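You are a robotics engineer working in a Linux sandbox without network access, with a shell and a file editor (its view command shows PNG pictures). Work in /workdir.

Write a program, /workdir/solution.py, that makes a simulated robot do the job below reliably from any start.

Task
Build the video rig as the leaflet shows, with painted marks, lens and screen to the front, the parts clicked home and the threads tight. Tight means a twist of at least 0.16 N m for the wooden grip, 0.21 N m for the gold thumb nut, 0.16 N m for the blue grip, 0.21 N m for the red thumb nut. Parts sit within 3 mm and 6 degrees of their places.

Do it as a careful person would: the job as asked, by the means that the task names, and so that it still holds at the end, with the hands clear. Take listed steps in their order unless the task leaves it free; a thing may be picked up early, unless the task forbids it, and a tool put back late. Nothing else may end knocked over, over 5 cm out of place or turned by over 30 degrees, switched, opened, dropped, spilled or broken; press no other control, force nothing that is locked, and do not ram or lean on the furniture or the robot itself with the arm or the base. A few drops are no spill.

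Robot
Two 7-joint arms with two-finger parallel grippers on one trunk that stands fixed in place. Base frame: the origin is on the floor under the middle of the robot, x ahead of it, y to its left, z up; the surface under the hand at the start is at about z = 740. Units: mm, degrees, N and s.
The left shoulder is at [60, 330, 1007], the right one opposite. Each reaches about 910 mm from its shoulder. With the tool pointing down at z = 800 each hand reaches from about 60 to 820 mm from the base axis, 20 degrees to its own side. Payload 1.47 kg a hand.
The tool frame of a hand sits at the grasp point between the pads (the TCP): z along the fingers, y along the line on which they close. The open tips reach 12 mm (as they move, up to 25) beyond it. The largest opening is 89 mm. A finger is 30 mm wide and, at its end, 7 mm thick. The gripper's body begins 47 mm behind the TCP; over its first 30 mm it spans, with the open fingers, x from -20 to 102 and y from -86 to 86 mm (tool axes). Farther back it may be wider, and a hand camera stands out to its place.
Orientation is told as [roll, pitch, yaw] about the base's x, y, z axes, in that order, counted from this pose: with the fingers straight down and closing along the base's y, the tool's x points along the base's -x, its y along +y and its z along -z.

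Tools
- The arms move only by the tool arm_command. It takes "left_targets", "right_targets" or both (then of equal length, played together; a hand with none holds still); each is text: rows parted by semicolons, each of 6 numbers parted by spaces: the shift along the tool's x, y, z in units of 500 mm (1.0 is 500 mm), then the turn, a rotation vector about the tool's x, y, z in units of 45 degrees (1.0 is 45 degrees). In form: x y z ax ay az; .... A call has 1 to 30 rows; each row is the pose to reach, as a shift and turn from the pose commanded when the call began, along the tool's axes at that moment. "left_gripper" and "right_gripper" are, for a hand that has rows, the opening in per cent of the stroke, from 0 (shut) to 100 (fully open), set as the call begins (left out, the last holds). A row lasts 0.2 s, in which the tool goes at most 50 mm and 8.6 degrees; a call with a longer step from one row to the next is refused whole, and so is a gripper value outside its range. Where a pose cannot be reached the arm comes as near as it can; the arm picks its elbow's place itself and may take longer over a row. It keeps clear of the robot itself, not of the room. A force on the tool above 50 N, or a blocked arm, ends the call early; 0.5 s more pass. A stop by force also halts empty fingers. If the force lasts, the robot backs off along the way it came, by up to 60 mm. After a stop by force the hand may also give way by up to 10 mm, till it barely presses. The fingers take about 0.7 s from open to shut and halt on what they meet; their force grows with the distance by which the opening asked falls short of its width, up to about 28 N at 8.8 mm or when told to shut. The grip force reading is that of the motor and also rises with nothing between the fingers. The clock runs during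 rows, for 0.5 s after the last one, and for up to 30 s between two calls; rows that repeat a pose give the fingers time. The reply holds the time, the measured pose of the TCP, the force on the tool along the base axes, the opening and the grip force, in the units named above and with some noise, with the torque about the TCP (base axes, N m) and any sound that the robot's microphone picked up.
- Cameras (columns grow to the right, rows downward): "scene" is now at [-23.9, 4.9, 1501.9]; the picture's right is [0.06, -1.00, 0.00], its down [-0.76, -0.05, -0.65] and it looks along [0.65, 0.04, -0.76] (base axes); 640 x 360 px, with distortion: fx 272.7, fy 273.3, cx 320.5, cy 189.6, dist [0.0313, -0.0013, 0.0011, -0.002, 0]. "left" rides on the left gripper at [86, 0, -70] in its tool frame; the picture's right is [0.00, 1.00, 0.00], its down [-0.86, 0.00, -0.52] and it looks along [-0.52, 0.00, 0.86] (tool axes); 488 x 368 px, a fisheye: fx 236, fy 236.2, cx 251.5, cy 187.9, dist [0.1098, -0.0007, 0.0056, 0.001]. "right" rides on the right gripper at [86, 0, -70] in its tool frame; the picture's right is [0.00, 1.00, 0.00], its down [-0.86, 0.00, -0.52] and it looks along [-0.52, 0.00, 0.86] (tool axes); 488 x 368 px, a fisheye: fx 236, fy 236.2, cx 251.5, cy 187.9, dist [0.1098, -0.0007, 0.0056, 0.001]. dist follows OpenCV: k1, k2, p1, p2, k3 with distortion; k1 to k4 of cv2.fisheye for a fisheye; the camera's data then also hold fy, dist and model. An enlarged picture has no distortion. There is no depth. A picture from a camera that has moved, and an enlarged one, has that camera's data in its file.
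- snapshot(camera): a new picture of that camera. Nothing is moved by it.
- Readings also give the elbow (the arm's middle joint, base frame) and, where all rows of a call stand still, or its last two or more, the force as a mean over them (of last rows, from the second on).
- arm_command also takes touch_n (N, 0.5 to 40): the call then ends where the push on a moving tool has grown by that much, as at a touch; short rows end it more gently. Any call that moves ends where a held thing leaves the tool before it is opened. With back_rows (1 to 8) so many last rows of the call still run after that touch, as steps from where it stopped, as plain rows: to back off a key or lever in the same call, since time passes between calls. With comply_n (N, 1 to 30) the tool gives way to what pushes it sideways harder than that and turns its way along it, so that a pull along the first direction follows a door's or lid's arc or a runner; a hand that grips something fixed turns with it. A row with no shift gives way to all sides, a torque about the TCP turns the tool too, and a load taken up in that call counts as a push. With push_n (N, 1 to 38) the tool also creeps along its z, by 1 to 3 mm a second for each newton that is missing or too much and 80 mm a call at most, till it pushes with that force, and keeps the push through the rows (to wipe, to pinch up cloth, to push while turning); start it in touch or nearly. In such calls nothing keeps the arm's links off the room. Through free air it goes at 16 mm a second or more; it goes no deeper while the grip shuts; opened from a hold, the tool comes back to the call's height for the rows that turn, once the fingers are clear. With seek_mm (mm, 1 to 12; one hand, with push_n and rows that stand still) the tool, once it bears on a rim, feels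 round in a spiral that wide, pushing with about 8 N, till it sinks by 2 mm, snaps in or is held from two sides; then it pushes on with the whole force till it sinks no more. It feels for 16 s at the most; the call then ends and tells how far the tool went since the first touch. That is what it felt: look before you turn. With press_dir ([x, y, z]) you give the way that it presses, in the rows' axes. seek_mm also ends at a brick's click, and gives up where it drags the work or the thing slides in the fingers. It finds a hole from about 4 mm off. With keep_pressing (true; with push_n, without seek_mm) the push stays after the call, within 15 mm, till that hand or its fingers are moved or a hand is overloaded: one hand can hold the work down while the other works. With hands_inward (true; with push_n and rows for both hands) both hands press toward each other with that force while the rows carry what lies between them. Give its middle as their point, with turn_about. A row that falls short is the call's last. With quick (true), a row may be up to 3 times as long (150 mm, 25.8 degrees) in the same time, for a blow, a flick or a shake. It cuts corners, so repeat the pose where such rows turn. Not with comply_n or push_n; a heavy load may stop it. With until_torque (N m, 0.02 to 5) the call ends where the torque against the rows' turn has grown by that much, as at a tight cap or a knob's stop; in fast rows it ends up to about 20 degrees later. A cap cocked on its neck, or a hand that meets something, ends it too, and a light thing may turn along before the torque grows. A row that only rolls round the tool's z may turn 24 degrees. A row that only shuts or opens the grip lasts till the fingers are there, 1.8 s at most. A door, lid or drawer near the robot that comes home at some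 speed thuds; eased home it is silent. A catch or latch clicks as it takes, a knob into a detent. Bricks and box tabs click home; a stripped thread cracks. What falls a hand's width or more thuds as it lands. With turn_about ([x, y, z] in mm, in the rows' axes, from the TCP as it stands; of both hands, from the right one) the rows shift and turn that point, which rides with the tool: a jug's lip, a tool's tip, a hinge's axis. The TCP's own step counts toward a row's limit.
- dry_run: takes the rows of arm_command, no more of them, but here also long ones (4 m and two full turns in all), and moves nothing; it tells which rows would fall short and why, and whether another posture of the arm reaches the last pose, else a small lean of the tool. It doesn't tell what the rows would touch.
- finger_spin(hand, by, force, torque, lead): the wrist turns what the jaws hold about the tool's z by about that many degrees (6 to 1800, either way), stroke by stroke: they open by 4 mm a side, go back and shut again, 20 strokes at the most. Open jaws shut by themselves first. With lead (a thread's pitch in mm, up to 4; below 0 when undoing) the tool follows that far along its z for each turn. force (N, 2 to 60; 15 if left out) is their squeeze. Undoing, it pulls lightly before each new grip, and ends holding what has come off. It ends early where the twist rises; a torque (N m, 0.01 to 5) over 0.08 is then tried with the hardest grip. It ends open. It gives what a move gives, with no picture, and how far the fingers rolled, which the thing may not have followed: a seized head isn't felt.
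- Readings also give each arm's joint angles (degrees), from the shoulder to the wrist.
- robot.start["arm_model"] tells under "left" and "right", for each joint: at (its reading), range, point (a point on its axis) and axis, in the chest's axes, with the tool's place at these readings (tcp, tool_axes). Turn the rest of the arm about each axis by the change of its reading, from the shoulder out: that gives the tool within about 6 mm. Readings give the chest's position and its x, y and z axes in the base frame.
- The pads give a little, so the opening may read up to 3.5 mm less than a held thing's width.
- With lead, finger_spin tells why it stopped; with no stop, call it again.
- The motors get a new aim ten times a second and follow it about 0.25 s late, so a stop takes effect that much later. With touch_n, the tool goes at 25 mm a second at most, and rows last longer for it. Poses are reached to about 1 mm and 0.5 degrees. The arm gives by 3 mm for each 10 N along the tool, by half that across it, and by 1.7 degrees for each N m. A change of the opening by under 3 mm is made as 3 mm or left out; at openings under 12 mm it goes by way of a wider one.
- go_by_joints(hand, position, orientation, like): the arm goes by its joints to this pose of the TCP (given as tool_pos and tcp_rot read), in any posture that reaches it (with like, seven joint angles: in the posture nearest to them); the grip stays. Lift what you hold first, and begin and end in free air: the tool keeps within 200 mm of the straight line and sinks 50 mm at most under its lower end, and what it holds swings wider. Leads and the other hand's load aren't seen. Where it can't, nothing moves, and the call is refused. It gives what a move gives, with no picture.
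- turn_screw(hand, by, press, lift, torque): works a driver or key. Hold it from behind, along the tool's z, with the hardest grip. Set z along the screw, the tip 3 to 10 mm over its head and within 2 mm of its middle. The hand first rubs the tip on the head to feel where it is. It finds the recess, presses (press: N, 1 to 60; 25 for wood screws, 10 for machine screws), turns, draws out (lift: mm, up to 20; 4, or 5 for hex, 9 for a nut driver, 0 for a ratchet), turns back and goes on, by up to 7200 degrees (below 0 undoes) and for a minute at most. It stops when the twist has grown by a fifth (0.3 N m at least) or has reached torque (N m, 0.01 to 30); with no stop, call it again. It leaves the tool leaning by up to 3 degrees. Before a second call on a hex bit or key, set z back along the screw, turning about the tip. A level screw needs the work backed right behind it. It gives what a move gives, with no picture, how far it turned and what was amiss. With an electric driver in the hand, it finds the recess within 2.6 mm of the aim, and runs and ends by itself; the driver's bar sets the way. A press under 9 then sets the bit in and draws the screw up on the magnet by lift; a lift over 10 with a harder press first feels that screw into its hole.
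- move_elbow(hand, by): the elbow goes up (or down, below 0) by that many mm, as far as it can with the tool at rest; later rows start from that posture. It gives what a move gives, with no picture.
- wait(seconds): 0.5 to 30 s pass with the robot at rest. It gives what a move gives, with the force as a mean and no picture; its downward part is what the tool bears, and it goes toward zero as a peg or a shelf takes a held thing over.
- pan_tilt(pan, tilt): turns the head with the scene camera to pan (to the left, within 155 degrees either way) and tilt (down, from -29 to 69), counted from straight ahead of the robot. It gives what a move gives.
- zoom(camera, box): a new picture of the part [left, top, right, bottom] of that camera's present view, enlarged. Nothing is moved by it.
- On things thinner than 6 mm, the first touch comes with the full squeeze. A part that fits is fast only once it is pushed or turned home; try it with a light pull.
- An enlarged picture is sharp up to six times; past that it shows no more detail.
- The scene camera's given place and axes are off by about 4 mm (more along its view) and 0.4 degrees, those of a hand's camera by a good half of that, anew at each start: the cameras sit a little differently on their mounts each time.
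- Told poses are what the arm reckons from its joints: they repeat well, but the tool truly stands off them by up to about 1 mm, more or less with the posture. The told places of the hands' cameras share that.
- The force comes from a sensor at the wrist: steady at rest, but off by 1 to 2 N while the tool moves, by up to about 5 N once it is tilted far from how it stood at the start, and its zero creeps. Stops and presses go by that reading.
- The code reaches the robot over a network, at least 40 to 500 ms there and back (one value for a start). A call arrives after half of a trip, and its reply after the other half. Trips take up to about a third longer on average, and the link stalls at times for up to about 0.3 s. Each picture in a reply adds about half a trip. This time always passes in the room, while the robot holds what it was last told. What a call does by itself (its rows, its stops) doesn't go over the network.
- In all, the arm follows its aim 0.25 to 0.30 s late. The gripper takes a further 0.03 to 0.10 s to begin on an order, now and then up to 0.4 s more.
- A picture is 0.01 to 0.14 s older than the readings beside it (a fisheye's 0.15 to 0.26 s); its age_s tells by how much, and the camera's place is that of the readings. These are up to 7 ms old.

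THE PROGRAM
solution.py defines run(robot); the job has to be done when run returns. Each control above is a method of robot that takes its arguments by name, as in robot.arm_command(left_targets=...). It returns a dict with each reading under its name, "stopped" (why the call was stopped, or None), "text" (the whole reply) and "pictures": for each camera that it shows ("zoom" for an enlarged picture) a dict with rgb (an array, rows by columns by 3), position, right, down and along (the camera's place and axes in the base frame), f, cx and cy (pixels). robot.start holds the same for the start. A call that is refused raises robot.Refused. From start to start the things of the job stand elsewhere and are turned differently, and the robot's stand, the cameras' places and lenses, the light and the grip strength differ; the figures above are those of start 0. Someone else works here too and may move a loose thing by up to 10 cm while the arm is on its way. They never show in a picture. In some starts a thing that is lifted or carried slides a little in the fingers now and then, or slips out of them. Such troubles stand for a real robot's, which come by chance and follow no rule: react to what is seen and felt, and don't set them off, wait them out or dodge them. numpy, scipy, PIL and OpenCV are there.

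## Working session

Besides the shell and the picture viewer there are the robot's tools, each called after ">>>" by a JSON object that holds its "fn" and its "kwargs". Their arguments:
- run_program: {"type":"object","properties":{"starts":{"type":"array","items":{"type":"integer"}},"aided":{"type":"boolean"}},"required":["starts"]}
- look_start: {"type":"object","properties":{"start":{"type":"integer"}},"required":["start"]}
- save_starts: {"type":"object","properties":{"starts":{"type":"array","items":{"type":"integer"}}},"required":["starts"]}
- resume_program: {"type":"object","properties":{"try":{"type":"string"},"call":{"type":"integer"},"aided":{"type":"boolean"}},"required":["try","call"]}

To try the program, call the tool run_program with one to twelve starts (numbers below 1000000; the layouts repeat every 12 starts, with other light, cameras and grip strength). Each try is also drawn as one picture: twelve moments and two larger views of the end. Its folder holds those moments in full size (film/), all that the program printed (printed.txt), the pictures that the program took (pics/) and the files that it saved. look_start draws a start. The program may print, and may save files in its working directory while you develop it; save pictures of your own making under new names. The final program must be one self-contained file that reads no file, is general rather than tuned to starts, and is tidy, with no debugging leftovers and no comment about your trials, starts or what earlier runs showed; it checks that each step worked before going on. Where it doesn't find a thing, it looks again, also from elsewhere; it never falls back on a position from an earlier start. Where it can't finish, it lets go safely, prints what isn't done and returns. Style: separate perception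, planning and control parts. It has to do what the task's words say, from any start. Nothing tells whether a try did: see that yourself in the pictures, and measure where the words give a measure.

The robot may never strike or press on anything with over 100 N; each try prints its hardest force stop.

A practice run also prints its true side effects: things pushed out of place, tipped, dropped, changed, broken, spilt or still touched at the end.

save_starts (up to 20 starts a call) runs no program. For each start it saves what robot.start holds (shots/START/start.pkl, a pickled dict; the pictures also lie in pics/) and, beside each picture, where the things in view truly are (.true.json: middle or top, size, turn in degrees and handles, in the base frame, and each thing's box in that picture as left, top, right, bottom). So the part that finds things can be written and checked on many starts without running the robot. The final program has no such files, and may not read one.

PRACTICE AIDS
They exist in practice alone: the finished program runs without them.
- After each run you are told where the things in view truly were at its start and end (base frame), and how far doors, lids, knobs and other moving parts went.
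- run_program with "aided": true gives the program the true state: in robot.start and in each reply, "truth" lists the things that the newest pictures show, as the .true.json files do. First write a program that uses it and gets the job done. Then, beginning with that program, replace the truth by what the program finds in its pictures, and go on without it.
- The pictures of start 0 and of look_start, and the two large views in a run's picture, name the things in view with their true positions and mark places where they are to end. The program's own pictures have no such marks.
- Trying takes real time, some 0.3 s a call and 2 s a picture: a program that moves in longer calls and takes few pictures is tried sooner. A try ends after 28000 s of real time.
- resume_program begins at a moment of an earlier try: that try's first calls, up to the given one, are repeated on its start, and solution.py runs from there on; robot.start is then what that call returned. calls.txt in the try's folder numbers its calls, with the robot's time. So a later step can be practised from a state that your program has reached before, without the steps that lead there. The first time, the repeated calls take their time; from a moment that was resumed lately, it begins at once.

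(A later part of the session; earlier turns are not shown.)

View /workdir/v/a.jpg

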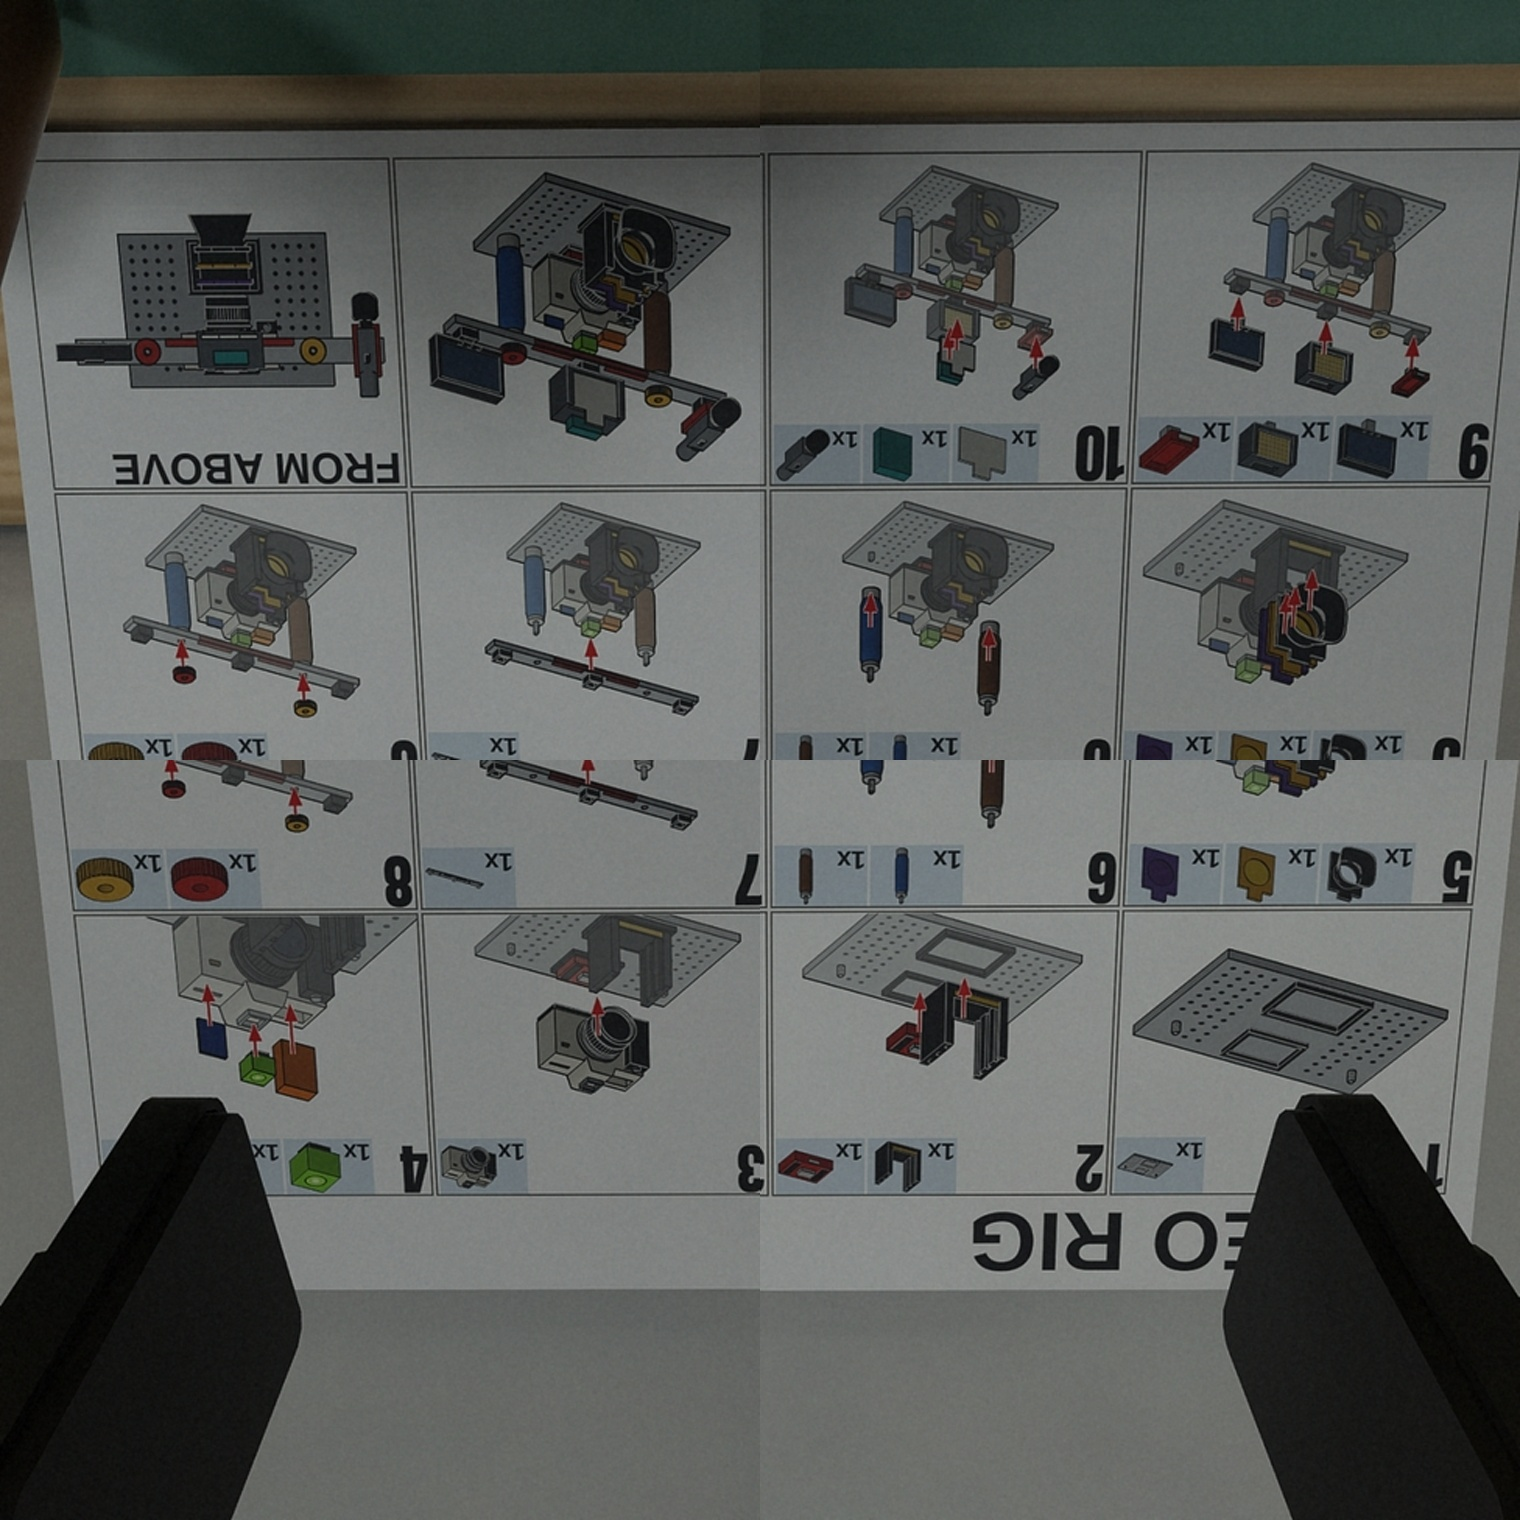

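```bash
cd /workdir; sed -n '/===== wooden/,/INSPECT/p' runs/019_start12/log.txt | cut -c1-170 | tail -n 17; sed -n '/===== top bar/,$p' runs/019_start14/log.txt | cut -c1-170 | grep -v "^ \|facing" | head -75
```

```text
319  pair seat-nominal (-0.2 -0.1 -0.0) (0.0 0.0 0.0) held-seat (-1.4 0.8 22.3) (0.1 0.4 0.4)
319  insert rise 0 tool at seat (639.3 127.9 883.1)
320    l r1  @(-0.2 -0.5 17.0) (0.7 0.2 -105.7) F (-0.2 -0.2 0.1)  w 29.9
321    l r8 touch_n=3 @(-0.0 0.2 5.5) (0.5 0.5 -105.6) F (1.0 -1.1 -1.4)  w 29.9 touch8
322    l r8 push_n=4 @(0.1 -0.0 5.5) (0.3 0.8 -105.6) F (0.7 -0.2 2.7) T-0.15 -0.19 -0.03 w 29.9
323    l r6 push_n=1 @(0.2 0.1 5.5) (0.2 0.7 -105.6) F (-2.7 0.4 1.0) T-0.03 -0.22 -0.02 w 29.9
323  inserted False height 5.5
324    l r6 push_n=6 (639.4 128.0 888.6) (0.2 0.7 -105.6) F (-0.4 0.2 4.3) T0.01 -0.05 -0.03 w 29.9
325    l r12 push_n=6 (639.5 128.4 887.7) (-0.1 -0.4 92.9) F (1.6 -0.5 4.5) T0.00 -0.09 0.01 w 29.9
326    l r6 push_n=2.5 (639.5 128.4 887.8) (-0.1 -0.4 92.8) F (2.7 -0.6 1.7) T-0.06 -0.24 0.00 w 29.9
327    l r6 push_n=1 (639.7 128.4 887.8) (0.0 -0.4 92.8) F (-0.2 0.0 -1.8) T-0.06 -0.24 0.00 w 29.9
328    l fing by=900 force=20 torque=0.2 lead=1.3 (639.4 128.8 885.2) (0.1 -0.9 92.2) F (0.1 0.3 -0.1) T-0.06 0.03 -0.03 w 44.6 fingers rolled: 900.0 strokes: 7
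329    l fing by=900 force=20 torque=0.2 lead=1.3 (639.7 128.1 884.9) (-0.8 -1.3 133.1) F (0.1 0.1 -0.2) T-0.02 0.03 -0.03 w 44.6 fingers rolled: 366.0 strokes: 5 stopped
330    l r3  (639.6 126.8 929.4) (-0.8 -1.3 133.0) F (0.0 0.2 0.2)  w 44.6
332  rig 0.80 (594.2 31.8 748.5) -0.2 err(-0.8 -0.2 1.0)
332  pair seat-nominal (0.1 0.1 -0.1) (-0.1 -0.0 -0.0) held-seat (-0.2 -0.1 0.3) (0.1 0.1 0.3)
332  INSPECT wooden grip done True sup 0.84 seen 721 doubt (0.3 0.3 0.3 0.1 0.1 1.8) err(0.5 -0.2 -0.3) [761.0, 907.0]
369 ===== top bar
369 PLAN teal battery right y 39.5 lean 0/0 to (343.8 15.0 747.4) cost 10.2 centre (-2.3 0.0 23.8)
370    r r22 gripper=56.7 (723.1 -198.0 836.6) (0.0 0.0 -68.7) F (-1.0 0.7 0.1)  w 50.7
372  recheck teal b (724.9 -197.2 754.9) up(-1.00 0.00 -0.00) yaw -69  moved(1.2)
373    r r1  (724.8 -196.7 813.5) (0.0 0.0 -68.7) F (-1.2 0.5 -0.1)  w 50.7
374    r r8 touch_n=4 (725.0 -197.7 777.1) (0.0 0.0 -68.7) F (-1.1 0.5 -0.2)  w 50.7
375    r r1  (725.2 -197.7 776.3) (0.0 0.0 -68.7) F (-1.0 0.6 0.2)  w 50.7
376    r r1 gripper=33.1 (725.2 -197.7 776.3) (0.0 0.0 -68.7) F (-0.9 0.6 0.1)  w 39.9
377    r r4 touch_n=14 (725.2 -197.3 805.1) (0.0 0.0 -68.7) F (-1.0 0.6 -1.0)  w 39.9
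378    r r23  (318.4 13.6 781.9) (-0.1 -0.1 -179.7) F (-0.9 0.4 -0.8)  w 39.9
380  inhand sup 0.97 seen 234 d (0.1 -0.3 3.1) (0.2 1.5 -0.1) doubt (0.4 0.3 0.5 0.5 0.4 0.4) 
381    r r2 touch_n=4 (319.7 14.7 776.3) (0.4 -1.3 179.9) F (-1.0 0.3 -0.6)  w 39.9
382    r r8 touch_n=2.5 (320.3 14.9 773.9) (0.2 -1.4 179.8) F (-1.1 0.1 0.4)  w 39.9 touch5
383    r r1 gripper=56.7 (320.3 14.9 773.9) (0.2 -1.4 179.8) F (-0.9 0.4 -0.1)  w 50.1
384    r r5  (322.2 15.5 833.8) (0.1 -1.4 179.8) F (-1.1 0.6 -0.3)  w 50.1
384 PLAN red thumb nut right x 29.4 lean 0/0 to (425.0 -390.0 740.3) cost 5.8 centre (0.0 -0.0 9.6)
385    r r15 gripper=45.4 (601.2 -149.8 836.5) (0.0 -0.2 -149.0) F (-0.9 0.4 0.0)  w 39.9
387  recheck red th (601.7 -149.5 755.7) up(0.00 0.00 1.00) yaw -149 err(-1.3 0.5 0.7) moved(0.9)
388    r r1  (601.6 -149.2 817.5) (0.0 0.0 -148.5) F (-1.2 0.4 0.0)  w 39.9
389    r r8 touch_n=4 (601.8 -149.1 776.9) (0.0 -0.2 -148.5) F (-0.8 0.5 0.0)  w 39.9
390    r r1 gripper=21.8 (601.9 -149.1 777.2) (0.0 -0.1 -148.5) F (-0.8 0.6 0.1)  w 28.8
391    r r4 touch_n=14 (601.5 -148.9 805.5) (0.0 -0.1 -148.5) F (-1.1 0.4 -0.3)  w 28.8
392    r r14  (425.0 -390.3 782.6) (-0.2 0.0 165.0) F (-1.1 0.7 -0.3)  w 28.8
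394  inhand sup 1.00 seen 179 d (0.1 -0.1 -0.2) (0.4 -0.5 0.0) doubt (0.4 0.3 0.5 0.7 0.8 0.8) err(-1.2 1.0 0.3)
395    r r2 touch_n=4 (425.5 -390.6 772.8) (0.3 0.2 165.0) F (-1.1 0.4 -0.5)  w 28.8
396    r r8 touch_n=2.5 (425.4 -390.1 769.5) (0.3 0.2 165.0) F (-1.0 0.7 -0.3)  w 28.8 touch5
397    r r1 gripper=45.4 (425.4 -390.2 769.5) (0.3 0.2 165.0) F (-1.0 0.7 -0.2)  w 40.8
398    r r4  (424.3 -389.8 829.3) (0.3 0.2 165.0) F (-1.2 0.8 -0.5)  w 40.8
399    r r15 gripper=100.0 (427.4 -69.7 837.0) (-20.8 17.9 -116.6) F (-0.7 0.8 -0.3)  w 88.8
401  recheck top ba (409.9 44.3 751.1) up(-0.00 0.00 1.00) yaw 176 err(-0.1 0.3 0.1) moved(1.7)
401 PLAN top bar left x 28.0 lean 0/0 final cost 1.3 centre (0.0 0.0 6.0)
402    r r19  (299.3 -620.1 1060.1) (0.0 -0.2 130.0) F (-1.2 0.5 -0.4)  w 88.8
403    l r20 gripper=43.8 (409.2 44.4 826.8) (0.2 0.1 85.6) F (-0.4 -0.1 0.5)  w 38.7
405  recheck top ba (409.8 44.2 750.7) up(0.00 -0.00 1.00) yaw 176 err(-0.2 0.2 -0.4) moved(0.4)
406    l r1  (410.4 44.2 804.5) (-0.1 0.0 85.6) F (-0.2 0.0 0.3)  w 38.7
407    l r8 touch_n=4 (410.0 44.5 768.2) (0.0 -0.1 85.6) F (-0.3 -0.3 0.5)  w 38.7
408    l r1  (410.4 43.3 766.3) (0.4 0.0 85.6) F (-0.5 -0.3 0.5)  w 38.7
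409    l r1 gripper=20.2 (409.5 44.0 766.4) (0.4 0.0 85.6) F (-0.6 -0.1 0.3)  w 27.9
410    l r4 touch_n=14 (409.8 44.4 795.0) (0.4 0.0 85.6) F (-0.4 -0.4 -2.1)  w 27.9
411    l r26  (608.1 30.9 954.8) (0.2 0.1 -113.3) F (-0.1 -0.1 -1.9)  w 27.9
412    l r6  (637.1 29.5 951.0) (0.1 0.1 -90.5) F (-0.4 -0.3 -2.2)  w 27.9
414  inhand sup 0.82 seen 2022 d (-0.3 -0.6 0.3) (1.4 0.3 -0.0) doubt (0.3 0.3 0.2 0.4 0.1 0.1) err(-0.6 -0.9 -1.1)
414  rig 0.70 (595.1 31.2 748.2) -0.2 err(-0.9 0.2 0.7)
414  pair seat-nominal (-0.3 -0.1 -0.3) (0.1 -0.1 0.0) held-seat (-3.6 -1.8 39.0) (0.3 1.4 -0.3)
415    l r3  (639.1 31.1 941.5) (1.5 -0.3 -90.0) F (-0.5 -0.4 -1.8)  w 27.9
417  inhand sup 0.83 seen 2005 d (0.0 -0.3 0.0) (0.6 0.1 -0.0) doubt (0.3 0.3 0.3 0.4 0.1 0.1) err(-0.4 -0.4 -1.4)
417  rig 0.70 (595.1 30.9 748.2) -0.2 err(-0.9 -0.1 0.7)
417  pair seat-nominal (-0.4 -0.2 -0.2) (0.1 -0.1 0.0) held-seat (-1.0 0.0 29.5) (0.0 0.6 0.2)
417  insert rise 0 tool at seat (639.8 31.1 912.0)
418    l r1  @(0.3 -0.1 24.5) (2.0 -0.3 -90.0) F (-0.4 -0.4 -2.1)  w 27.9
419    l r8 touch_n=3 @(0.2 -0.1 14.2) (1.9 -0.3 -90.0) F (-0.5 -0.2 -1.8)  w 27.9
420    l r5 touch_n=4 @(-0.1 0.1 0.9) (2.0 -0.2 -90.5) F (-0.7 0.0 -0.2)  w 27.9
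421    l r8 push_n=4 @(-0.1 0.2 0.9) (2.0 -0.2 -90.5) F (0.1 -0.6 1.0) T0.14 -0.03 -0.01 w 27.9
422    l r6 push_n=1 @(-0.2 0.2 2.0) (2.0 -0.3 -90.5) F (-0.4 -0.3 -2.2) T0.05 -0.07 -0.02 w 27.9
422  inserted False height 2.0
423    l r1 gripper=38.2 (640.1 31.3 913.0) (2.0 -0.3 -90.5) F (-0.4 -0.2 0.4)  w 33.6
424    l r4  (638.4 31.4 958.1) (2.0 -0.3 -90.5) F (-0.5 -0.5 0.4)  w 33.6
426  rig 0.71 (594.9 31.2 748.2) -0.2 err(-1.1 0.2 0.7)
426  pair seat-nominal (-0.4 -0.1 -0.2) (0.1 -0.1 0.0) held-seat (0.0 0.3 0.5) (0.2 1.5 -0.2)
426  INSPECT top bar done True sup 0.79 seen 2874 doubt (0.3 0.3 0.2 0.1 0.3 0.0) err(-1.4 0.1 -1.3) [886.0, 909.0]
426 CHECKPOINT 12 t 1004 cpu 213
426 ===== gold thumb nut
426 PLAN gold thumb nut right x 29.4 lean 0/0 to (395.0 -105.0 740.3) cost 5.7 centre (0.0 -0.0 9.6)
427    l r19  (296.4 618.9 1058.0) (0.5 -0.1 -129.8) F (-0.5 -0.2 0.5)  w 33.6
428    r r15 gripper=45.4 (638.6 -261.4 837.1) (0.2 0.3 -173.6) F (-1.4 0.6 -0.2)  w 39.9
430  recheck gold t (638.6 -261.6 755.8) up(0.00 -0.00 1.00) yaw -112 err(-1.4 0.4 0.8) moved(1.0)
431    r r1  (639.3 -261.7 816.1) (0.1 -0.3 -171.9) F (-0.9 0.4 -0.1)  w 39.9
432    r r8 touch_n=4 (638.0 -262.6 778.7) (-0.3 0.1 -172.0) F (-1.3 0.6 0.0)  w 39.9
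433    r r1  (638.5 -261.5 777.6) (0.2 0.1 -172.0) F (-1.1 0.7 -0.3)  w 39.9
434    r r1 gripper=21.8 (638.5 -261.4 777.7) (0.2 0.1 -172.0) F (-1.0 0.7 -0.2)  w 28.8
435    r r4 touch_n=14 (638.7 -261.0 806.0) (0.2 0.1 -172.0) F (-1.1 0.6 -0.7)  w 28.8
436    r r17  (394.6 -105.6 783.6) (-0.1 -0.3 -164.9) F (-1.1 0.7 -0.4)  w 28.8
438  inhand sup 1.00 seen 164 d (0.3 0.0 0.2) (0.0 -0.6 -0.0) doubt (0.4 0.3 0.5 0.7 0.8 0.8) err(-1.2 -0.5 0.5)
439    r r2 touch_n=4 (393.8 -105.1 773.9) (0.2 0.8 -165.0) F (-1.3 0.5 -0.5)  w 28.8
440    r r8 touch_n=2.5 (395.0 -105.2 770.2) (0.2 0.8 -165.0) F (-1.1 0.7 -0.2)  w 28.8 touch5
```

```bash
cd /workdir && wc -l src/*.py && cat dev.cfg && cat lg.sh
```

```text
   270 src/a_common.py
   245 src/b_parts.py
    63 src/c_robot.py
   195 src/d_perception.py
   481 src/e_finding.py
    68 src/e_tracking.py
   471 src/f_planning.py
   300 src/g_control.py
   397 src/h_job.py
  2490 total
keep=1
#!/bin/bash
# lg.sh RUN : the story of a run, without moves
grep -E "PLAN|TROUBLE|=====|FAILED|INSPECT|inserted|pressed|NONE|Error" runs/$1/log.txt | cut -c1-${2:-130} | uniq -f1 -c | sed 's/^ *1 //;s/^ *//'
```

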